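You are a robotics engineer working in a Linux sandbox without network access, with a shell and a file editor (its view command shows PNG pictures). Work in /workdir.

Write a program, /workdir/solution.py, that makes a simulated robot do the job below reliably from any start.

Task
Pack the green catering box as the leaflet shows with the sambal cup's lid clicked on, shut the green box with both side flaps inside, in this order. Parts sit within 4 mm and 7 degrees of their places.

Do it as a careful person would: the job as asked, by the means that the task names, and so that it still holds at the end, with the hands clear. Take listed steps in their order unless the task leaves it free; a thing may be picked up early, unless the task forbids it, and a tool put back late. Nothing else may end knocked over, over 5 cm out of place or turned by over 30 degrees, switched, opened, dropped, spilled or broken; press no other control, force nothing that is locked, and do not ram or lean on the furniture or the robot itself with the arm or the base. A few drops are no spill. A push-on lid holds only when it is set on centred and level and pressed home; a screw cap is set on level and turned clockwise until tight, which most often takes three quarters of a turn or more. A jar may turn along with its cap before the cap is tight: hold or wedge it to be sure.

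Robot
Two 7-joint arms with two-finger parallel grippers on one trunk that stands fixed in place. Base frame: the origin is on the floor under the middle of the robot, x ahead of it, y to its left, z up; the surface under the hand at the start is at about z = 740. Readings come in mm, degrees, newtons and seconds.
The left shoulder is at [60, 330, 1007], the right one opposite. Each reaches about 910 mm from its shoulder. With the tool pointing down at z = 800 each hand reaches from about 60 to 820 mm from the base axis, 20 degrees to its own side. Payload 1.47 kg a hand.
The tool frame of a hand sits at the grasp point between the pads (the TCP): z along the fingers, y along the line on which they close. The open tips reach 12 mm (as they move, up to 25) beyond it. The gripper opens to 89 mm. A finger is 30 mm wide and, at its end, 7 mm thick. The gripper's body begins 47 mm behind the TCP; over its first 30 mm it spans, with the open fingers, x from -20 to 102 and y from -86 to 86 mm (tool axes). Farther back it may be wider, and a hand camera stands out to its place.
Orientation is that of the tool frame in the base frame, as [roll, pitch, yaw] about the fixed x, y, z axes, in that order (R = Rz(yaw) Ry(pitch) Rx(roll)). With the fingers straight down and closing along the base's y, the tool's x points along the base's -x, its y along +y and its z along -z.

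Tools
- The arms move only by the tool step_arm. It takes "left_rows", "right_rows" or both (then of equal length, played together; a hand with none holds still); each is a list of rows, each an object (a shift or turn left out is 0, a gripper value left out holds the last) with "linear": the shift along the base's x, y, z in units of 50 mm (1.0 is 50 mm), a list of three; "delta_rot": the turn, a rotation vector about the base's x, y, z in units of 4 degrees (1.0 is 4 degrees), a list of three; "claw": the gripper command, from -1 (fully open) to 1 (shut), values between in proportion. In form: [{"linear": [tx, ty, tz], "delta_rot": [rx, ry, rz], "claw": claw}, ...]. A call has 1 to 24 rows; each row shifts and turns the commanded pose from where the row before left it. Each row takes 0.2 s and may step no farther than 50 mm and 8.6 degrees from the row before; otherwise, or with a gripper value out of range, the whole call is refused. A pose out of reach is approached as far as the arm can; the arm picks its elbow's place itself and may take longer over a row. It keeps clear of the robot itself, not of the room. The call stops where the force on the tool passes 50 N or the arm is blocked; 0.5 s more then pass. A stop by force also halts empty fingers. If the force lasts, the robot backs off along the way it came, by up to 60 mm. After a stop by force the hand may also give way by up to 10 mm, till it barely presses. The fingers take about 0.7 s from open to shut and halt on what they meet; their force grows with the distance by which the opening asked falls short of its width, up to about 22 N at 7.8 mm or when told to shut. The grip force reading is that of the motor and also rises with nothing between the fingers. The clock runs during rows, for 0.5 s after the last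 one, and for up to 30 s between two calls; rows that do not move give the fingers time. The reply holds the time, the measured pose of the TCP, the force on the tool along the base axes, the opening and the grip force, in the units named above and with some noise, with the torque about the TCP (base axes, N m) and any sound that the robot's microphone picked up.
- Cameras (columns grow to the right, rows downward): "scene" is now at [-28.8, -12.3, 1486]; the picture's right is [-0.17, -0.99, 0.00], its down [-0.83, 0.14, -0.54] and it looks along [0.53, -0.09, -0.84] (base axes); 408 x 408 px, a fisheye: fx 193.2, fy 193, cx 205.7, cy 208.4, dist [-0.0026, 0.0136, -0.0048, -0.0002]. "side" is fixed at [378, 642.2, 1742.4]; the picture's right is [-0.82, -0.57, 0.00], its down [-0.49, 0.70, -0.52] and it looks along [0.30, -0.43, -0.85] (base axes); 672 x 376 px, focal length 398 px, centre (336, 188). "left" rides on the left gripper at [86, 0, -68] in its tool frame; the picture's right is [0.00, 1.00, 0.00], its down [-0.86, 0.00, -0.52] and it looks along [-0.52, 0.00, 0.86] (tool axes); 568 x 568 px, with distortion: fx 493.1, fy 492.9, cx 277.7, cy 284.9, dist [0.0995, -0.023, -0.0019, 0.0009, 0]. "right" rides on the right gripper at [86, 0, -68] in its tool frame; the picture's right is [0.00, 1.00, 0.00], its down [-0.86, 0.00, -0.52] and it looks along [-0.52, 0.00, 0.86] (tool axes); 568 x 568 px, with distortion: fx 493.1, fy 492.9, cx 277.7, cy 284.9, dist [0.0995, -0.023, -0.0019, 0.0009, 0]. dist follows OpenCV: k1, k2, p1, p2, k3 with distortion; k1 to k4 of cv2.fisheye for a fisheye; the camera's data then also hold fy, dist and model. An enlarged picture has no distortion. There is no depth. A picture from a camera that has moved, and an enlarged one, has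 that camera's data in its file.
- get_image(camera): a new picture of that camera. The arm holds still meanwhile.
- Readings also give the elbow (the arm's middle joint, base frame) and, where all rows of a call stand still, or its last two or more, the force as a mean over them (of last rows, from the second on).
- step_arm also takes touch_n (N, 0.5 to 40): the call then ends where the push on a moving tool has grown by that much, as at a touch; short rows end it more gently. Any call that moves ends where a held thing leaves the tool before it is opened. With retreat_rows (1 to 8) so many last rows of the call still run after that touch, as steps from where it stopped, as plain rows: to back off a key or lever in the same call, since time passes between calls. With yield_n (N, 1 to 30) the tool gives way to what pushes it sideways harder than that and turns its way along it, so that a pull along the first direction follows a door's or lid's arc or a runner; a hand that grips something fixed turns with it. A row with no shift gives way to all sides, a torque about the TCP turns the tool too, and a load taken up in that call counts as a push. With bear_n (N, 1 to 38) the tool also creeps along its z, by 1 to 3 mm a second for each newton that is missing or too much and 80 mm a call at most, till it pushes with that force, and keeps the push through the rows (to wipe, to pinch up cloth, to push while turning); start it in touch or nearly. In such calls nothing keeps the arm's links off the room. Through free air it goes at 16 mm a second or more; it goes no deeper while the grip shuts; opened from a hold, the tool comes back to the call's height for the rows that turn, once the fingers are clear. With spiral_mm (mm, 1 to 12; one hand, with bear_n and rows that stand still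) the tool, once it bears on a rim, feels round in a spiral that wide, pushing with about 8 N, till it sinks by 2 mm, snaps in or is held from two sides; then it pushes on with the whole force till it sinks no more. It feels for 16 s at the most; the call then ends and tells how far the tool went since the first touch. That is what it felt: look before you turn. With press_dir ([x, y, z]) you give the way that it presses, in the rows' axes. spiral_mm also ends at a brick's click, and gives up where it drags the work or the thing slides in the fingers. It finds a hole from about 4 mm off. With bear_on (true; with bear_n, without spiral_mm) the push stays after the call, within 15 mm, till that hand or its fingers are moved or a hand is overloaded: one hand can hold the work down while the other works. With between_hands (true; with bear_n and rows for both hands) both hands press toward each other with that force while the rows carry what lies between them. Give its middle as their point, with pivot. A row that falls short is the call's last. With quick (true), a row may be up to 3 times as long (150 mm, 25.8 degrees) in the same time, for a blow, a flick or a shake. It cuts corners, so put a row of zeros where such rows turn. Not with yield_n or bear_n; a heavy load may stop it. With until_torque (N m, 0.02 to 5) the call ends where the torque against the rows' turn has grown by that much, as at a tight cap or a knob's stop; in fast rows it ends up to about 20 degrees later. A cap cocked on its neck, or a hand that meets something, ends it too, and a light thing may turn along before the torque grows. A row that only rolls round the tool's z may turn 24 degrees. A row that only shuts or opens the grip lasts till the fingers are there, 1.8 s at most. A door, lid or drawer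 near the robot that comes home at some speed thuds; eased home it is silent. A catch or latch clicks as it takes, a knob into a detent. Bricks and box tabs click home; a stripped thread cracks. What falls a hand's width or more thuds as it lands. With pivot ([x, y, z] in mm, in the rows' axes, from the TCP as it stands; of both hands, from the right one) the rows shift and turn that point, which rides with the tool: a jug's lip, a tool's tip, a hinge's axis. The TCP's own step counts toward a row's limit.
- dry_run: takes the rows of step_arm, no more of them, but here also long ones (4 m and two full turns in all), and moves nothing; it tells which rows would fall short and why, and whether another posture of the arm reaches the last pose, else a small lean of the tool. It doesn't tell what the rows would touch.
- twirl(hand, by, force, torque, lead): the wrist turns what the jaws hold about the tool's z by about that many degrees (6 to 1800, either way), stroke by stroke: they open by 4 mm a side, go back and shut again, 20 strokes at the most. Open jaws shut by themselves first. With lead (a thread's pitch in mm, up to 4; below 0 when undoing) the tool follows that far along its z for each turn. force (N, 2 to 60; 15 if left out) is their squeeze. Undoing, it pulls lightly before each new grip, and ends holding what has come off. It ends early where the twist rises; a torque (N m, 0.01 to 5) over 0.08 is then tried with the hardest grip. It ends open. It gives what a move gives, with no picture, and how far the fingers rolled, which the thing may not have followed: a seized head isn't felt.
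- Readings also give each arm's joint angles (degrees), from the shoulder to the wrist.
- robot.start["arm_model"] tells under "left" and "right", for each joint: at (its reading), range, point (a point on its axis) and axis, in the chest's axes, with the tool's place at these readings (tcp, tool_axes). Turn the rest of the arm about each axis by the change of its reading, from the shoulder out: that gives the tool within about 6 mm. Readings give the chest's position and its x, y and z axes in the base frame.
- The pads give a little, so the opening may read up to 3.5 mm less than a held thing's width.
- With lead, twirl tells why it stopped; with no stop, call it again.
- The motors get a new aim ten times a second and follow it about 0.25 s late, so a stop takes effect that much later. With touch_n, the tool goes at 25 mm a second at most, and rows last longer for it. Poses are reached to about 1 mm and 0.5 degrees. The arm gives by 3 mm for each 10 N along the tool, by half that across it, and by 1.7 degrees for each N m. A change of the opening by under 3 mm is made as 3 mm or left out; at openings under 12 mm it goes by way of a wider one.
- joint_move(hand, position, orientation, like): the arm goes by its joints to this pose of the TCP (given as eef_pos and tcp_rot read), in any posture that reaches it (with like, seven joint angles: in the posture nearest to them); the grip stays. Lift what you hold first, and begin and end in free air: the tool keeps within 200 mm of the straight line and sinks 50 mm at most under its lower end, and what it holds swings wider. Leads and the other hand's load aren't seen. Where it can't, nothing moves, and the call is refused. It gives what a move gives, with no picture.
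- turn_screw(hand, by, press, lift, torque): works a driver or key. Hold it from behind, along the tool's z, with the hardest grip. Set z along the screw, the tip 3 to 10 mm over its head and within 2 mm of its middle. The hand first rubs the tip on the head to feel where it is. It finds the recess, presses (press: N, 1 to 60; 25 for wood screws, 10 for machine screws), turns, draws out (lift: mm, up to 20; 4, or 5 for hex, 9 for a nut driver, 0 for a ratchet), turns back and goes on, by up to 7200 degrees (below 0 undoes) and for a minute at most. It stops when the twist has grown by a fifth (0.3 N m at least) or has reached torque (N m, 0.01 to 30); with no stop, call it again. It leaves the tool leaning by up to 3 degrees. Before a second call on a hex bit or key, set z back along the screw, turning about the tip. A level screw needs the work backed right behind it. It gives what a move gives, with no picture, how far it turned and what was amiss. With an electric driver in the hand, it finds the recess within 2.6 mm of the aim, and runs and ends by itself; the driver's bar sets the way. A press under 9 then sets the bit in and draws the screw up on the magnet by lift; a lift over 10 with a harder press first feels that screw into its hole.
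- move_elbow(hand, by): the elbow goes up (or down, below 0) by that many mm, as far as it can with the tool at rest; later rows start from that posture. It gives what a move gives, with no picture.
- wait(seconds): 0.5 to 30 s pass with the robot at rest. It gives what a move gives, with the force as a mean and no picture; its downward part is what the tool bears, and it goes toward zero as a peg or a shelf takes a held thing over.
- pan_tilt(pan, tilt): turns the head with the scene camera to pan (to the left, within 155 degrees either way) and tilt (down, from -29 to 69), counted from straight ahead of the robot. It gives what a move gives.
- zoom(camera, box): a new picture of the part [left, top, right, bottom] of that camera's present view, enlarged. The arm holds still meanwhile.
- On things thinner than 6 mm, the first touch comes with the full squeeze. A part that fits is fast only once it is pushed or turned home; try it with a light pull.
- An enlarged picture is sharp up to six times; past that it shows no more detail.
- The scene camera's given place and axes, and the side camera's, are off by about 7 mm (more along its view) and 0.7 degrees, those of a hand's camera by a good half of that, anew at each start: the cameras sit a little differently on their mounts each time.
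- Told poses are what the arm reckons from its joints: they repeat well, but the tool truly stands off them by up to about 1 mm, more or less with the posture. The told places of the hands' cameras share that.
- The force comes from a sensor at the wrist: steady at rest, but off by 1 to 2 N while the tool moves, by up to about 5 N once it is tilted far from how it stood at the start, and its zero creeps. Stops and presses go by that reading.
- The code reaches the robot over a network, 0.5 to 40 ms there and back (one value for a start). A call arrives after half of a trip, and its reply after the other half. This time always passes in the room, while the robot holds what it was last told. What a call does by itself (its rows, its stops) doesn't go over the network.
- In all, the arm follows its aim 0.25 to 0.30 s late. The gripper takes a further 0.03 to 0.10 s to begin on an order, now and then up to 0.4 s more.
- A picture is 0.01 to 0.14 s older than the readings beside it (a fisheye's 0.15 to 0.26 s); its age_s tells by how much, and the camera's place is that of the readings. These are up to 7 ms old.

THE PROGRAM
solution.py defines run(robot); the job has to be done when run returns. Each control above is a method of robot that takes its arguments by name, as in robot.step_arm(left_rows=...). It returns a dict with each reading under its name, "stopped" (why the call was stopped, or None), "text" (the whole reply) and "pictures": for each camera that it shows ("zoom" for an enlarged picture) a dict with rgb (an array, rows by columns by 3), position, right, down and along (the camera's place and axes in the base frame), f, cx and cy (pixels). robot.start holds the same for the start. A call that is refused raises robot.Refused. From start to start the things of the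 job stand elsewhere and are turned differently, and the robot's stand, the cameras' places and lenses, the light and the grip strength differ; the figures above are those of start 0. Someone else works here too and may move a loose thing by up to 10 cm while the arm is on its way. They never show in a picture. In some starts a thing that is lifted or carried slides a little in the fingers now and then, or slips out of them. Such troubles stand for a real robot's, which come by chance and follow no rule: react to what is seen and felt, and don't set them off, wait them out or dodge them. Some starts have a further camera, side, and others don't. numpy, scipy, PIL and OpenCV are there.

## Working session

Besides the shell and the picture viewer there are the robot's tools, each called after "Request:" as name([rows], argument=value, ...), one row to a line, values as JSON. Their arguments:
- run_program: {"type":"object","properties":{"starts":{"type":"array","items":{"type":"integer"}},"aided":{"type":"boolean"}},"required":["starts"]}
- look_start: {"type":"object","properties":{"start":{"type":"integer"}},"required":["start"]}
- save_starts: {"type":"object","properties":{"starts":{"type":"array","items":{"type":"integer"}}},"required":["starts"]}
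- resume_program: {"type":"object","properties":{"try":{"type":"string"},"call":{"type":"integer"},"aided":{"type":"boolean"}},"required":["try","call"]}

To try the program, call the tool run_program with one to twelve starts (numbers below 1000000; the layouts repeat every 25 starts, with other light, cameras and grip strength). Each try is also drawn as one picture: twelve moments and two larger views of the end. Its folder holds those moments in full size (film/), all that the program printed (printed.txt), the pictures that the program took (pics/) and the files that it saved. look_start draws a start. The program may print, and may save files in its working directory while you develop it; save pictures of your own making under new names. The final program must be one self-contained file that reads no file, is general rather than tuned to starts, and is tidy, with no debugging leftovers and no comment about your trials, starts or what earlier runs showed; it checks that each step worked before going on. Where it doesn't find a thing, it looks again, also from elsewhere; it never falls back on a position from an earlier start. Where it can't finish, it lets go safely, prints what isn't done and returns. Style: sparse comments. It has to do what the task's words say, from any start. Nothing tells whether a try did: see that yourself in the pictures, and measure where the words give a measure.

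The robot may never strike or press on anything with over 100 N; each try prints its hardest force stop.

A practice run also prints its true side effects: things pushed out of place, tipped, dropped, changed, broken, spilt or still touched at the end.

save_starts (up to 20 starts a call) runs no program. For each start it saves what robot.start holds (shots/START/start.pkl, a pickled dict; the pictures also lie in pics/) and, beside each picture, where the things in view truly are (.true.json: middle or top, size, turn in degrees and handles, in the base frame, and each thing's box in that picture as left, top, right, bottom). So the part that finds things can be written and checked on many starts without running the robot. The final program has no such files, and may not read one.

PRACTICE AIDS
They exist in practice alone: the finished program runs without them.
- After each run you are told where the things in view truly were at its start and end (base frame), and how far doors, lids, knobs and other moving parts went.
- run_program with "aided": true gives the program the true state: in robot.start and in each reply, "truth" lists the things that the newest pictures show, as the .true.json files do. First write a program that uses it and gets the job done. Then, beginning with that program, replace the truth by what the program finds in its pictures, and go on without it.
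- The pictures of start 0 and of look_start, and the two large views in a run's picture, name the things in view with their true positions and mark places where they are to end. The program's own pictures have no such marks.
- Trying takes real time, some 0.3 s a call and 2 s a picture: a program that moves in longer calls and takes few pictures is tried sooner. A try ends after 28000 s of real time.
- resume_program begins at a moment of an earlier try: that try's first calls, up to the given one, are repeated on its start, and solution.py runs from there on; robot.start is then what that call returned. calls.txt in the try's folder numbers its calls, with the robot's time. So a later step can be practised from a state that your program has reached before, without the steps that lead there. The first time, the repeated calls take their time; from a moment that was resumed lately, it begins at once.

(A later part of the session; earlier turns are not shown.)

```bash
cd /workdir; wc -l src/*.py; ls runs | tail -5
```

```text
   181 src/a_geom.py
   165 src/b_arm.py
   202 src/c_things.py
   251 src/d_sight.py
   214 src/e_eyes.py
   300 src/f_plan.py
   715 src/g_job.py
  2028 total
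057_start73
057_start74
058_start74
059_start74
060_start69
```

```bash
cd /workdir; cat src/g_job.py
```

```text
# ---------------------------------------------------------------- the job

SEEN = 0.5
HOLLOW_SEEN = 0.14
TRIES = 8
PATIENCE = 4500
SLIPPED = 'left the tool'
NEAR_VIEWS = slice(2, 6)


class Job:
    def __init__(self, robot):
        self.rig, self.scene = Rig(robot), Scene()
        self.arms, self.eyes = self.rig.arms, Eyes(self.rig, self.scene)
        self.overview, self.lost = [], []

    # ------------------------------------------------------------ getting about

    def obstacles(self, arm):
        return self.scene.obstacles() + carried(arm.other.pose, hand_blocks(OPEN) + arm.other.burden)

    def follow(self, paths, **options):
        """Plays the arms' paths. Where a load is said to have slipped but is still there, it goes on."""
        while True:
            stopped = self.rig.play({arm: np.array([arm.pose, *poses]) for arm, poses in paths.items()}, **options)
            if not stopped or SLIPPED not in stopped:
                return stopped
            for arm in paths:
                self.check_load(arm)
            row = np.argmin(sum(np.array([apart(pose, arm.pose) + 4 * norm(turn_between(pose, arm.pose)) for pose in poses])
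                                for arm, poses in paths.items()))
            paths = {arm: poses[row:] for arm, poses in paths.items()}

    def step(self, arm, *stops, step=40.0, **options):
        self.unhindered(self.follow({arm: arm.path([arm.pose, *stops], step)[1:]}, **options))

    def unhindered(self, stopped):
        if stopped:
            raise Trouble(stopped)

    def settle(self, arm, goal):
        for _ in range(3):
            if apart(arm.pose, goal) > 0.45:
                self.step(arm, goal)

    def swing(self, arm, goal):
        self.unhindered(arm.swing(goal, arm.solve(goal)[0][0]))

    def straighten(self, arm):
        """Turns the elbow back upright, in steps so small that the tool stays where it is."""
        pose, joints = arm.pose, arm.read('joint angles')[None]
        for swivel in np.linspace(joints[0, 2], 0, int(abs(joints[0, 2]) + 17) // 13)[1:]:
            joints[0, 2] = swivel
            joints = arm.converge(joints, pose[None], 10)[0]
            if arm.swing(pose, joints[0]):
                self.check_load(arm)

    def lead(self, arm, *stops):
        """Goes through the stops in straight lines, with the elbow kept up."""
        poses = arm.path([arm.pose, *stops], 28 if arm.load else 40)[1:]
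        while len(poses):
            self.straighten(arm)
            rows = arm.steady_rows(poses)
            self.unhindered(self.follow({arm: poses[:rows]}))
            poses = poses[rows:]
        self.straighten(arm)

    def travel(self, arm, *goals, alone=True):
        """Goes to the first of the goals that can be reached: with a load low and level, without one by the joints."""
        if alone:
            self.park(arm.other)
        obstacles, body = self.obstacles(arm), hand_blocks(arm.width) + arm.burden
        for (margin, spare), goal in itertools.product(((10, 0), (4, -4)), np.array(goals)[arm.solve(goals)[1]][:4]):
            if not arm.load and can_swing(arm, goal, obstacles):
                return self.swing(arm, goal)
            stops = route(arm, arm.pose, goal, body, obstacles, self.scene.at.get('box', shift(450)) if arm.load else None, margin, spare)
            if stops and arm.load:
                return self.lead(arm, *stops)
            while stops:
                k = next((k for k in reversed(range(len(stops))) if can_swing(arm, stops[k], obstacles)), None)
                self.lead(arm, stops[0]) if k is None else self.swing(arm, stops[k])
                stops = stops[(k or 0) + 1:]
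            if stops is not None:
                return None
        if arm.load or not alone or apart(arm.pose, arm.rest) < 20:
            if arm.pose[2, 3] > TABLE + 330 or not arm.solve(raised(arm.pose, 40), -25)[1][0]:
                raise Trouble(f'the {arm.name} hand has no free way')
            self.step(arm, raised(arm.pose, 40), step=20, touch_n=5)
            return self.travel(arm, *goals, alone=alone)
        self.park(arm)
        return self.travel(arm, *goals)

    def park(self, arm):
        if apart(arm.pose, arm.rest) > 20:
            self.travel(arm, arm.rest, alone=False)

    def back_off(self, arm):
        height = TABLE + HOVER + 45 - arm.pose[2, 3]
        if height > 5:
            self.step(arm, raised(arm.pose, height), step=20)

    def creep(self, arm, depth, idle, done, steps=25):
        """Goes down by depth a step, or up, without dragging sideways, until done(force) holds."""
        start = arm.pose
        for _ in range(steps):
            force = arm.force - idle
            if done(force[2]):
                return True
            self.step(arm, shift(*0.1 * force[:2], arm.pose[2, 3] - start[2, 3] - depth) @ start)
        return False

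    # ------------------------------------------------------------ looking

    def middle(self, name):
        return middle(name, self.scene.at[name])

    def look(self, arm, point, distance=300, slant=0, turn=0, screens=()):
        """A picture of a point from about that side, past the screens if that can be done."""
        tries = itertools.product((0, 50, 110), (0, 8, -8, 16, -16, 26, -26, -45), (0, 25, -25, 50, -50, 80, -80))
        poses = np.array([viewpoint(point, distance + d, arm.azimuth(point) + turn + t, slant + s)
                          for d, s, t in sorted(tries, key=lambda k: k[0] / 4 + 2 * abs(k[1]) + abs(k[2]) / 3)])
        obstacles = self.scene.obstacles()
        poses = [pose for pose in poses[arm.solve(poses, SPARE, obstacles)[1]] if clearance(carried(pose, hand_blocks(OPEN)), obstacles, 40) > 30]
        if not poses:
            raise OutOfSight(f'the {arm.name} camera cannot get there')
        self.travel(arm, *sorted(poses, key=lambda pose: hidden(screens, np.array([point]), (pose @ MOUNT)[:3, 3])[0]))
        if arm.width < OPEN - 5:
            arm.grip(OPEN)
        return self.eyes.snap(arm)

    def survey(self):
        """Looks over the table, the far side first: that draws the elbows in, away from the wall."""
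        left, right = self.arms
        views = self.overview = []
        stations = [(arm, viewpoint([x, arm.side * y, TABLE], 500, 0, slant))
                    for x, y, slant in ((690, 280, 3), (590, 280, 12), (420, 250, 0)) for arm in self.arms]
        for arm, pose in stations + [(left, viewpoint([450, 0, TABLE], 500, -30)), (right, viewpoint([720, 0, TABLE], 480, 25, 5))]:
            if len(views) >= len(stations):
                self.swing(arm.other, arm.other.rest)
            self.swing(arm, pose)
            views.append(self.eyes.snap(arm))
        self.eyes.balance(views)
        self.eyes.calibrate(views[NEAR_VIEWS], {})
        for _ in range(2):
            for name in THINGS:
                if name not in self.scene.at:
                    self.accept(name, self.eyes.search(name, views)[0], 0.6)
            self.eyes.calibrate(views[NEAR_VIEWS], {name: views for name in self.scene.at if name != 'rice'})
        for name in THINGS:
            if name not in self.scene.at:
                self.hunt(name, np.array([560, 0, TABLE]))
        self.scene.dishes = [block((-72, 72), (-72, 72), (-4, 8), self.scene.at[name]) for name in FOODS]
        self.rig.wall = min(NEAREST_WALL, *(pose[1, 3] - 110 for pose in self.scene.at.values()))

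    def free_arm(self, point):
        """The empty hand that is best placed to look at a point."""
        return min(self.arms, key=lambda arm: 1e4 * bool(arm.load) - arm.side * point[1] + 0.15 * norm(arm.pose[:3, 3] - point))

    def hunt(self, name, around):
        """Looks for a thing from ever more places, beginning at around."""
        spots = [np.array([x, y, TABLE]) for x in (400, 570, 740) for y in range(-450, 451, 180)]
        spots.sort(key=lambda spot: norm(spot - around))
        views, allowed, best = [], np.ones(GRID.shape[:2], bool), NO_FIT
        screens = carried(self.scene.at['box'], self.scene.shape('box')) if name != 'box' and 'box' in self.scene.at else []
        for spot, slant in [(around, 25), (around, 0)] + list(zip(spots, itertools.cycle((0, 25)))):
            with contextlib.suppress(Trouble):
                views.append(self.look(self.free_arm(spot), [*spot[:2], TABLE + 15], 420, slant, 0, screens))
            if len(views) < 2:
                continue
            fit = self.eyes.search(name, views, [np.eye(4)] + LYING.get(name, []) * (name == 'cup'), allowed=allowed)[0]
            if name == 'box':
                guesses = [pose for pose in (fit.pose, self.scene.at.get(name)) if pose is not None]
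                fit = max([fit] + [self.eyes.fit_box(views, pose) for pose in guesses], key=lambda fit: fit.agreement * min(fit.shown, 0.6))
            elif fit.agreement > 0.2:
                allowed &= norm(GRID - middle(name, fit.pose)[:2]) > 25
                fit = self.examine(name, middle(name, fit.pose), screens)
            best = max(best, fit, key=lambda fit: fit.agreement)
            if self.accept(name, best, 0.65 - 0.01 * len(views), hinges=name == 'box'):
                return
        raise Trouble(f'the {name} was not found')

    def examine(self, name, point, screens):
        """Looks closely, from several sides, at what may be the thing."""
        arm, views = self.free_arm(point), []
        for slant, turn in ((35, -80), (38, 0), (35, 80), (0, 0)):
            with contextlib.suppress(Trouble):
                views.append(self.look(arm, point, 240 + SIZE[name][0] / 2, slant, turn, screens))
        fit = self.eyes.locate(name, views, point)
        if name == 'cap' and fit.agreement > SEEN and max(self.eyes.hollow_up(views, fit.pose), default=0) > HOLLOW_SEEN:
            return fit._replace(pose=fit.pose @ shift(z=10) @ ry(180))
        return fit

    def accept(self, name, fit, enough=SEEN, hinges=False):
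        if fit.agreement > enough:
            self.scene.move(name, fit.pose)
            self.scene.hinges = fit.hinges if hinges else self.scene.hinges
            self.lost = [other for other in self.lost if other != name]
        return fit.agreement > enough

    def update(self, name, views, spread=UPRIGHT, enough=SEEN):
        """Corrects the belief about a thing; False if the views do not show it there."""
        return self.accept(name, self.eyes.fit(name, views, self.scene.at[name], spread), enough)

    def miss(self, name, complaint='is not where it was'):
        self.lost.append(name)
        return Trouble(f'the {name} {complaint}')

    def register(self, view):
        """Brings the box and all that is in it into line with a near view."""
        return self.accept('box', self.eyes.fit('box', [view], self.scene.at['box'], NEARBY, riders=self.scene.contents()), 0.35)

    def look_into_box(self):
        point = self.middle('box') - (20, 0, 0)
        arm = min(self.arms, key=lambda arm: 1e4 * bool(arm.load) + norm(arm.pose[:3, 3] - point))
        return [self.look(arm, point, 280, slant, turn * arm.side) for slant, turn in ((20, -25), (0, 30))]

    def inspect(self):
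        """Takes stock of the box and of what is in it."""
        views, at = self.look_into_box(), self.scene.at
        if not self.update('box', views):
            raise self.miss('box')
        for view in views:
            view.tool = at['box'] @ inv(self.eyes.fit('box', [view], at['box'], NEARBY).pose) @ view.tool
        contents = self.scene.contents()
        for name in contents:
            if name == 'liner' and len(contents) > 1:
                self.update(name, views, NEARBY, 0.3)
            elif not (name == 'cup' and self.scene.capped or self.update(name, views)):
                self.lost.append(name)

    def look_round_box(self):
        """Finds how the box stands and how far its lid and flaps are turned."""
        first = self.free_arm(self.middle('box'))
        views = [self.look(arm, self.middle('box'), 380, 0, turn) for arm in (first, first.other) for turn in (-70, 0, 70)]
        if not self.accept('box', self.eyes.fit_box(views, self.scene.at['box']), hinges=True):
            raise self.miss('box')
        return views

    # ------------------------------------------------------------ handling

    def check_load(self, arm, view=None):
        """Makes sure that what a hand should hold is still in it."""
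        if not arm.load:
            return
        name, pose = arm.load.name, arm.pose @ arm.load.pose
        if name in FOODS:
            view = view or self.eyes.snap(arm)
            held = self.eyes.fit(name, [view], view.tool @ arm.load.pose, BETWEEN_PADS, axes=view.tool).agreement > 0.25
        else:
            held = arm.width > (arm.load.way.grip.width + 2 * arm.load.way.grip.squeeze) / 3
        if not held:
            arm.load = None
            self.scene.fallen.add(name)
            self.scene.move(name, raised(level(pose), TABLE - pose[2, 3]))
            if self.scene.inside(name) and apart(self.scene.at[name], self.scene.target(name)) < 35:
                self.scene.move(name, self.scene.target(name))
            raise self.miss(name, 'slipped out of the fingers')

    def close_on(self, arm, name, grip):
        """Shuts the fingers on a thing, on food no harder than it needs; False if it is not between them."""
        arm.grip(grip.squeeze)
        if name not in FOODS:
            return (grip.width + 2 * grip.squeeze) / 3 < arm.width < grip.width + 3
        for _ in range(5):  # the fingers may overshoot by 3 mm, which breaks tofu that is already squeezed
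            force = arm.read('finger_force')
            self.rig.call('wait', seconds=0.5)
            if (force + arm.read('finger_force')) / 2 > (0.8 if name == 'tofu' else 2):
                return abs(arm.width - grip.width) < 5
            if arm.width < grip.width - 3:
                break
            arm.grip(arm.width - 2)
        return False

    def take(self, name, way):
        """Grips a thing where it lies."""
        arm, hold, at = way.arm, way.turn @ way.grasp, self.scene.at
        inside, before = self.scene.inside(name), at[name]

        def see(views):
            if inside:
                self.register(views[0])
            if not self.update(name, views, enough=0.35 if name in self.scene.fallen else SEEN) or apart(before, at[name]) > 10:
                raise self.miss(name)

        views = []
        with contextlib.suppress(OutOfSight):
            if not inside:
                slant = 25 if tilt_of(at[name] @ hold) < 165 else 0
                views.append(self.look(arm, self.middle(name), 400 if name == 'box' else 300, slant, 0, self.scene.blocks(name)))
                see(views)
        arm.grip(way.grip.approach)
        self.scene.failed.append(at[name] @ hold)
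        self.travel(arm, hover(at[name], hold, way.out))
        see([self.eyes.snap(arm)] + (views if name == 'box' or tilt_of(at[name] @ hold) < 140 else []))
        goal = at[name] @ hold
< truncated lines 298-401 >
...self.creep(arm, -2, idle, lambda force: force < 2.5)
        self.scene.clicked = 'snap' in self.rig.heard

    def plan(self, name, goal):
        if name in ('box', 'liner') or self.scene.stands(name):
            return best_transfer(self.arms, self.scene, name, goal) or best_transfer(self.arms, self.scene, name, goal, 3)
        return None

    def move(self, name, way, spot):
        self.take(name, way)
        self.bring(way.arm, spot)
        self.put(way.arm, spot)

    def carry(self, name, spot=None):
        """Takes a thing to its place, or else to a spot on the table; if need be, by way of other spots."""
        goal = self.scene.target(name) if spot is None else spot
        for _ in range(5):
            way = self.plan(name, goal)
            if way:
                return self.move(name, way, spot)
            if not self.set_aside(name, goal) and not self.rescue(name):
                break
        raise self.miss(name, 'is out of reach')

    def set_aside(self, name, goal=None, reserved=()):
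        """Puts a thing on a free spot, from where it can go to its goal; False if there is none."""
        found = []
        if name in ('box', 'liner') or self.scene.stands(name) and can_pick(self.arms, self.scene, name):
            for spot in side_spots(self.scene, name, reserved)[:150]:
                way = best_transfer(self.arms, self.scene, name, spot)
                onward = way and (goal is None or best_transfer(self.arms, self.scene.after(name, spot), name, goal))
                if onward:
                    found.append((way.cost + (goal is not None and onward.cost) + 2 * len(found), len(found), way, spot))
                    if min(found)[0] < 15 + 6 * len(found):
                        break
        if found:
            self.move(name, *min(found)[2:])
        return bool(found)

    def rescue(self, name):
        """Gets a thing that lies on its side, or in a tight place, upright onto the free table; False if it cannot."""
        plan = name in STEADY and rescue_plan(self.arms, self.scene, name)
        if plan:
            self.move(name, *plan)
            self.hunt(name, self.middle(name))
        return bool(plan)

    def nudge(self, name):
        """Takes a thing that is nearly in its place, and shifts it there."""
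        ways = transfers(self.arms, self.scene, name, self.scene.target(name), 1)
        if ways:
            self.take(name, ways[0])
            self.settle(ways[0].arm, raised(self.aim(ways[0].arm, None), 1.5))
            self.put(ways[0].arm)
        return bool(ways)

    def rest_fingers(self, name):
        """Brings the shut fingers down to just above a thing in the box. Returns the arm, if one can."""
        way = finger_rest(self.arms, self.scene, name)
        if not way:
            return None
        arm, pose = way
        arm.grip(0)
        self.travel(arm, raised(pose, TABLE + HOVER + 10 - pose[2, 3] + tip(0)))
        if not self.follow({arm: arm.path([arm.pose, raised(pose, 5)], 10)[1:]}, touch_n=2):
            self.settle(arm, raised(pose, 5))
        return arm

    def lift_fingers(self, arm):
        self.step(arm, raised(arm.pose, 6), raised(arm.pose, 60), step=20)

    def slide(self, name):
        """Rests the shut fingers lightly on a thing in the box, and draws it to its place."""
        arm = self.rest_fingers(name)
        if arm:
            if self.creep(arm, 0.9, arm.force, lambda force: force > (1.2 if name == 'tofu' else 2), 14):
                (offset, turn), centre = self.scene.remedy(name), shift(*self.middle(name))
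                self.unhindered(self.follow({arm: [shift(*k * offset) @ centre @ rz(k * turn) @ inv(centre) @ arm.pose
                                                   for k in np.linspace(0, 1, 6)[1:]]}))
            self.lift_fingers(arm)
        return bool(arm)

    def press_cap(self):
        """Presses on the middle of a cap that lies on the cup but has not clicked."""
        arm = self.rest_fingers('cap')
        if arm:
            self.press_home(arm, arm.force, 30)
            self.lift_fingers(arm)

    def insist(self, action):
        """Repeats an action until it works, taking stock anew after each mishap."""
        for attempt in range(TRIES):
            try:
                if attempt:
                    self.recover()
                return action()
            except Trouble as trouble:
                if attempt == TRIES - 1 or self.rig.state['time'] > PATIENCE:
                    raise
                print(f'Trying again: {trouble}')

    def unload(self, arm):
        """Puts a load back where it came from, or else sets it down on whatever lies below."""
        with contextlib.suppress(Trouble):
            if arm.load and arm.load.way.out is UP:
                self.bring(arm, arm.load.origin)
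                self.put(arm, arm.load.origin)
        if arm.load:
            name, pose, grip = arm.load.name, arm.pose @ arm.load.pose, arm.load.way.grip
            self.follow({arm: arm.path([arm.pose, raised(arm.pose, TABLE - pose[2, 3])], 15)[1:]}, touch_n=3)
            self.scene.move(name, arm.pose @ arm.load.pose)
            self.lost.append(name)
            arm.grip(grip.approach)
            arm.load = None
            self.back_off(arm)

    def recover(self):
        for arm in self.arms:
            self.back_off(arm)
        for arm in self.arms:
            self.unload(arm)
        for name in sorted(set(self.lost), key=lambda name: (name != 'box', self.lost.index(name))):
            self.hunt(name, self.middle(name))
        if self.scene.contents() and self.scene.hinges[0] > 85 and max(self.scene.hinges[1:]) < 20:
            self.inspect()
        if self.lost:
            raise Trouble(f'the {self.lost[0]} is not where it was')

    # ------------------------------------------------------------ the steps

    def set_box(self):
        """Stands the box where both hands can shut it."""
        choices = []
        for spot, in_way in itertools.islice(box_spots(self.arms, self.scene), 5):
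            if spot is self.scene.at['box'] or transfers(self.arms, self.scene, 'box', spot, enough=1) or in_way:
                hard = 0 if in_way else hard_things(self.arms, self.scene, spot)
                choices.append((hard + 1.5 * len(in_way), len(choices), spot, in_way))
                if not hard:
                    break
        if not choices:
            raise Trouble('there is no room for the box')
        spot, in_way = min(choices)[2:]
        stays = spot is self.scene.at['box']
        for name in in_way:
            if not self.set_aside(name, reserved=box_room(spot, self.scene.hinges[0])):
                self.rescue(name)
                raise Trouble(f'the {name} is in the way of the box')
        if not stays:
            self.carry('box', spot)

    def measure_box(self):
        """Looks at the box from all round with both hands, which also tells better how their cameras sit."""
        lid, views = self.scene.hinges[0], self.look_round_box()
        if self.scene.hinges[0] > lid + 6:
            self.set_box()
            views = self.look_round_box()
        still = [name for name in ('liner', 'cap', 'cup', 'tofu', 'drumstick')
                 if self.eyes.fit(name, self.overview, self.scene.at[name], NEARBY).agreement > SEEN]
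        self.eyes.calibrate(views + self.overview[NEAR_VIEWS], {'box': views, **{name: self.overview for name in still}})

    def correct(self, name):
        """Sets right a thing that sits off its place in the box; False if there is nothing to be done."""
        shifted, turned = self.scene.error(name)
        if name == 'liner':
            return self.scene.contents() == [name] and (shifted > 1.6 or turned > 1.2) and self.nudge(name)
        if name in FOODS and turned > 4.5 and self.nudge(name):
            return True
        offset, turn = self.scene.remedy(name)
        return name != 'cup' and (norm(offset) > 1.7 or abs(turn) > 3.5) and self.slide(name)

    def pack(self, name):
        """Puts a thing in its place, and sees that all in the box sits well."""
        due = ORDER[:ORDER.index(name) + 1]
        for thing in due:
            if not self.scene.packed(thing):
                self.carry(thing)
                self.inspect()
                if thing == 'cap' and self.scene.capped and not self.scene.clicked:
                    self.press_cap()
                    self.inspect()
        for attempt in range(4):
            for thing in due:
                if thing in self.lost or not self.scene.packed(thing):
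                    raise Trouble(f'the {thing} is not in its place')
            if attempt == 3 or not [thing for thing in due if self.correct(thing)]:
                break
            self.inspect()

    def fold_flap(self, arm):
        """Straddles a flap with the fingers and turns it in."""
        scene, hinge = self.scene, 1 + (arm.side < 0)
        box, lid, fold = scene.at['box'], scene.hinges[0], scene.hinges[hinge]
        arm.grip(34)
        self.travel(arm, *(box @ fork(-arm.side, lid, fold, 34, back, out=out) for back, out in ((70, 0), (35, 45))), alone=False)
        fit = self.eyes.fit('box', [self.eyes.snap(arm)], box, NEARBY)
        if fit.shown > 0.15 and fit.agreement < 0.3:
            raise self.miss('box')
        self.step(arm, box @ fork(-arm.side, lid, fold, 34), step=20, touch_n=4)
        arm.grip(3.5)
        self.unhindered(self.follow({arm: [box @ fork(-arm.side, lid, f) for f in np.linspace(fold, FOLDED, 15)]}))
        scene.hinges[hinge] = FOLDED

    def tuck_in(self):
        """Folds both flaps and lowers the lid until they are inside the box."""
        (left, right), box, lid = self.arms, self.scene.at['box'], self.scene.hinges[0]
        for arm in self.arms:
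            self.park(arm)
        try:
            self.fold_flap(left)
            left.grip(12)
            self.step(left, box @ fork(-1, lid, FOLDED, 12, aside=4.25))
            self.fold_flap(right)
            idle = right.force
            right.grip(0)
            if right.read('finger_force') < 10:
                right.grip(12)
                right.grip(0)
            if right.width < 0.15 or not self.creep(right, 1, idle, lambda force: force > 5, 8):
                raise Trouble('the flap is not between the fingers')
            angle, lower = lid, 0.0
            for angles in np.linspace(lid, HALF_SHUT, 21)[1:].reshape(5, 4):  # the pinching hand keeps the box down on the table
                sunk = (box @ fork(1, angle, FOLDED))[2, 3] - right.pose[2, 3] + lower
                self.unhindered(self.follow({left: [box @ fork(-1, a, FOLDED, 12, aside=4.25) for a in angles],
                                             right: [raised(box, -sunk) @ fork(1, a, FOLDED) for a in angles]}))
                self.scene.hinges[0] = angle = angles[-1]
                lower = np.clip((6 + idle[2] - right.force[2]) / 3, -1.5, 1.5)
        finally:
            self.unfork()

    def unfork(self):
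        """Draws both hands off the flaps."""
        box, lid = self.scene.at['box'], self.scene.hinges[0]
        for arm in self.arms:
            if apart(arm.pose, arm.rest) > 20 and arm.width < 14:
                arm.grip(14)
        self.scene.hinges[1:] = np.minimum(self.scene.hinges[1:], 92 if lid < ALMOST_IN else SPRUNG)
        for arm in self.arms:
            if apart(arm.pose, arm.rest) > 20:
                clear = arm.pose @ shift(z=-80)
                self.step(arm, clear, *[box @ lid_frame(a) @ inv(box @ lid_frame(lid)) @ clear
                                        for a in np.linspace(lid, max(lid, 85), 3)[1:]], step=20)
                self.park(arm)

    def meet_lid(self, start, end):
        """Brings the shut fingers up to the lid; returns the arm and its way along the lid's arc."""
        arm, box, fingers = self.rig.right, self.scene.at['box'], pinch((0, 15.5 * np.sign(start - end), 0), 90, 0, 0)
        way = [box @ shift(*apply(lid_frame(a), (0, -125, 0))) @ fingers for a in np.linspace(start, end, 18)]
        arm.grip(0)
        self.travel(arm, way[0])
        return arm, way[1:]

    def bend_lid(self, angle):
        """Pushes the lid about upright; from behind a little too far, since it springs back."""
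        lid = self.scene.hinges[0]
        arm, way = self.meet_lid(*((lid + 22, angle - 10) if lid > angle else (lid - 22, angle)))
        self.unhindered(self.follow({arm: way + way[:10:-1]}))
        self.scene.hinges[0] = angle
        self.step(arm, raised(arm.pose, 70))

    def press_lid(self):
        arm, way = self.meet_lid(70, 2)
        idle = arm.force
        self.unhindered(self.follow({arm: way}))
        self.creep(arm, 1.5, idle, lambda force: force > 3, 8)
        self.scene.hinges[:] = 0, 97, 97
        self.back_off(arm)

    def tucked(self):
        """Whether the lid is well down, and a look past each end of the box shows no flap outside."""
        box, lid = self.scene.at['box'], self.scene.hinges[0]
        for arm in self.arms if lid < ALMOST_IN else ():
            spots = apply(box @ flap_frame(-arm.side, lid, SPRUNG), corners((-20 * arm.side, -32 * arm.side), (-25, -45, -65), (0,)))
            view = self.look(arm, spots.mean(0))
            eye = view.camera[:3, 3]
            clear = ~hidden(carried(box, box_blocks(lid, FOLDED, FOLDED)), 2 * spots - eye, eye)
            if (likeness('box', view.colour(view.project(spots)))[clear] > 0.5).sum() > 2:
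                return False
        return lid < ALMOST_IN

    def shut(self):
        scene = self.scene
        self.look_round_box()
        lid = scene.hinges[0]
        if 55 < lid < 85 and not self.tucked() or lid > LID_AT_REST and not can_fork(self.arms, scene.at['box'], lid):
            self.bend_lid(100)
            self.look_round_box()
        if scene.hinges[0] >= 85:
            self.tuck_in()
            self.look_round_box()
        if not self.tucked():
            raise Trouble('the flaps are not both inside')
        self.press_lid()
        self.look_round_box()
        if scene.hinges[0] > 4:
            raise Trouble('the lid stands open')

    def withdraw(self):
        """Lets go of whatever is held, and takes both hands clear."""
        for action, arm in itertools.product((self.back_off, self.unload, self.park), self.arms):
            with contextlib.suppress(Trouble):
                action(arm)


def run(robot):
    job = Job(robot)
    steps = {'find the things': job.survey, 'stand the box ready': job.set_box, 'measure the box': job.measure_box,
             **{f'pack the {name}': functools.partial(job.pack, name) for name in ORDER}, 'shut the box': job.shut}
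    try:
        for title in list(steps):
            job.insist(steps[title])
            del steps[title]
        print('The box is packed and shut.')
    except Trouble as trouble:
        print(f'Giving up: {trouble}. Not done: {", ".join(steps)}.')
    job.withdraw()
```

```bash
cd /workdir; sed -n 295,405p src/g_job.py; cat dev/x8.py dev/cfg.py dev/res.py
```

```text
        self.travel(arm, hover(at[name], hold, way.out))
        see([self.eyes.snap(arm)] + (views if name == 'box' or tilt_of(at[name] @ hold) < 140 else []))
        goal = at[name] @ hold
        self.step(arm, shift(*45 * way.out) @ goal)
        try:
            stopped = self.follow({arm: arm.path([arm.pose, goal], 10)[1:]}, touch_n=5)
            if apart(arm.pose, goal) > 7:
                raise Trouble(stopped or f'the fingers cannot get to the {name}')
            self.settle(arm, raised(goal, 2 if stopped else 0))
            fit = self.eyes.fit(name, [self.eyes.snap(arm)], at[name], NEARBY)
            if name not in ('box', 'liner') and fit.shown > 0.15 and fit.agreement < 0.25:
                raise self.miss(name)
            if not self.close_on(arm, name, way.grip):
                arm.grip(way.grip.approach)
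                raise self.miss(name, 'is not between the fingers')
        except Trouble:
            self.lost.append(name)
            self.step(arm, hover(at[name], hold, way.out), step=20)
            raise
        self.scene.failed.pop()
        origin = at.pop(name) @ way.turn
        arm.load = Load(name, inv(arm.pose) @ origin, self.scene.shape(name), origin, way)

    def box_stands(self, watcher):
        """Whether the resting hand sees the box where it is believed to be."""
        view = self.eyes.snap(watcher)
        fit = self.eyes.fit('box', [view], self.scene.at['box'])
        return fit.agreement > SEEN and apart(fit.pose, self.scene.at['box']) < 8

    def aim(self, arm, spot):
        """The tool's pose for letting go of the load: in its place, or else at a spot on the table."""
        name = arm.load.name
        return (self.scene.target(name) @ GRIP[name].drop if spot is None else raised(spot, 1)) @ inv(arm.load.pose)

    def sight(self, arm, spot, anew=True):
        """Looks at the load in the fingers, and past it at its place."""
        view, name, pose = self.eyes.snap(arm), arm.load.name, arm.load.pose
        self.check_load(arm, view)
        if name == 'cap' or name in FOODS:
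            fit = self.eyes.fit(name, [view], view.tool @ pose, BETWEEN_PADS if name == 'cap' else ALONG_PADS, axes=view.tool)
            if fit.agreement > SEEN:
                arm.load = arm.load._replace(pose=inv(view.tool) @ fit.pose)
        if spot is None and anew and (name == 'liner' or not self.register(view)) and not self.box_stands(arm.other):
            raise self.miss('box')
        return view

    def bring(self, arm, spot):
        """Lifts the load and carries it to just above its goal."""
        name, grasp = arm.load.name, inv(arm.load.pose)
        if arm.pose[2, 3] < hover(arm.load.origin, grasp)[2, 3]:
            self.step(arm, hover(arm.pose @ arm.load.pose, grasp, arm.load.way.out), step=20)
        self.check_load(arm)
        above = hover(self.aim(arm, spot) @ arm.load.pose, grasp)
        capping = name == 'cap' and spot is None and not self.scene.clicked
        aside = [shift(*(-d * unit(above[:3, 0] * (1, 1, 0)))) @ above for d in (40, 25)]
        self.travel(arm, *(aside if capping and tilt_of(above) < 165 else []), above)
        view = self.sight(arm, spot)
        if capping and not self.update('cup', [view], NEARBY, 0.4):
            raise self.miss('cup')
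        low = raised(self.aim(arm, spot), 20)
        self.step(arm, hover(low @ arm.load.pose, inv(arm.load.pose)), low, step=20)
        if name != 'liner' and spot is None:
            self.sight(arm, spot, not capping)
        self.settle(arm, raised(self.aim(arm, spot), 20))

    def put(self, arm, spot=None):
        """Sets the load down in its place, or else at a spot on the table, and lets go."""
        name, grip, goal = arm.load.name, arm.load.way.grip, self.aim(arm, spot)
        if name == 'cap' and spot is None and not self.scene.clicked:
            self.click(arm, goal)
        else:
            stopped = self.follow({arm: arm.path([arm.pose, goal], 10)[1:]}, touch_n=5)
            if apart(arm.pose, goal) > (8 if spot is None else 20):
                raise Trouble(stopped or f'the {name} cannot be brought down there')
        self.scene.move(name, self.scene.target(name) if spot is None else spot)
        arm.grip(grip.release if spot is None else max(grip.approach, min(grip.release + 10, OPEN)))
        arm.load = None
        self.step(arm, arm.pose @ shift(z=-12), raised(arm.pose @ shift(z=-12), HOVER - 12), step=20)

    def click(self, arm, goal):
        """Hooks the tilted cap over the cup's rim, draws the cup in under it, levels it and presses it home."""
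        def held(frame, x, z, tilt=12):
            return frame @ shift(x + 20, 0, z) @ ry(tilt) @ shift(-20) @ inv(frame) @ goal

        def merit(frame):
            gap = room_for_hand(held(frame, 4.5, 1), arm.width, self.scene.obstacles('cup'))
            return 3 * min(gap, 2) + 50 * arm.solve(held(frame, 4.5, 1))[1][0] - frame[:2, 0] @ offset

        offset, seat = self.scene.remedy('cup')[0], shift(*(goal @ arm.load.pose)[:3, 3])
        frame = max((seat @ rz(bearing(goal[:3, 1]) + turn) for turn in (90, -90)), key=merit)
        self.step(arm, held(frame, 4.5, 14), held(frame, 4.5, 6), step=10)
        idle = arm.force
        if not self.creep(arm, 1, idle, lambda force: force > 1.2, 12):
            raise Trouble('the cap does not meet the cup')
        z = arm.pose[2, 3] - held(frame, 4.5, 0)[2, 3] + 1.5
        self.step(arm, held(frame, 4.5, z))
        self.unhindered(self.follow({arm: [held(frame, x, z) for x in np.linspace(4.5, -1, 5)[1:]]
                                     + [held(frame, -1 - k / 2, z - k / 2, 12 - 12 * k) for k in np.linspace(0, 1, 6)]}))
        if arm.force[2] - idle[2] > 1.5:
            raise Trouble('the cap does not go over the rim')
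        self.settle(arm, shift(*offset, z - 0.5) @ goal)
        self.press_home(arm, idle, 19)

    def press_home(self, arm, idle, most):
        self.rig.heard = ''
        self.creep(arm, 1.5, idle, lambda force: force > most or 'snap' in self.rig.heard)
        self.creep(arm, -2, idle, lambda force: force < 2.5)
        self.scene.clicked = 'snap' in self.rig.heard

    def plan(self, name, goal):
        if name in ('box', 'liner') or self.scene.stands(name):

def experiment(job):
    WALL[0]=1300
    goal=job.scene.target('cap'); way=job.plan('cap',goal); arm=way.arm
    job.take('cap',way); rng=np.random.default_rng(2); real=job.press_home
    def rel(): job.eyes.snap(arm); return f"rel {np.array(TR['cap']['centre'])-TR['cup']['centre']} t{TR['cap']['tilt']} {TR['cup']['tilt']} F {arm.force} {result('cup')} {result('liner')}"
    job.press_home=lambda *a:None
    for k in range(N):
        if k==N-1: job.press_home=real
        job.bring(arm,None); goal=job.aim(arm,None); e=rz(k*137)[:3,0]*ERR*(k<N-1); off=job.scene.remedy('cup')[0]
        try: job.click(arm,shift(*e)@goal); r='IN'
        except Trouble as t: r=str(t)
        print(k,e[:2],'off',off,r,rel(),job.scene.clicked,flush=True)
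        if k<N-1: job.step(arm,raised(arm.pose,25),raised(arm.pose,50),step=10); job.update('cup',[job.eyes.snap(arm)])
RESUME='/workdir/runs/057_start69/state_238.pkl'
ERR=1.5
N=14


class Proxy:
    def __init__(s,robot,start): s.robot,s.start=robot,start
    def __getattr__(s,k): return getattr(s.robot,k)
def resumed(robot,path):
    global START
    st=pickle.load(open(path,'rb')); START=st['start']; job=Job(Proxy(robot,START))
    job.rig.wall=st.get('wall',-500); job.scene.at.update(st['at']); job.scene.trodden[:]=st.get('trodden',[]); job.scene.clicked=st.get('clicked'); job.scene.dishes=st.get('dishes',[]); job.scene.hinges[:]=st.get('hinges',(107,0,0))
    for a,(m,t,g) in zip(job.arms,st['mounts']): a.mount,a.told_mount,a.grey=m,t,g
    job.rig.call('wait',seconds=0.5)
    return job
def run(robot):
    job=resumed(robot,RESUME); t=_time.process_time()
    try: experiment(job)
    except Exception: log(traceback.format_exc()); print(traceback.format_exc()[-300:])
    pickle.dump(dict(shots=SHOTS,start=START),open('shots.pkl','wb'))
    print(f"t={J[0].rig.state['time']:.0f} cpu={_time.process_time()-t:.0f}")
def state(tag):
    r=J[0].rig.call('get_image',camera='scene')
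    print(tag,joints(),*[a.read('contact_force') for a in J[0].arms],*[a.width for a in J[0].arms],*[f"{t['name']}:{t.get('now')}" for t in r.get('truth',[]) if 'now' in t])
```

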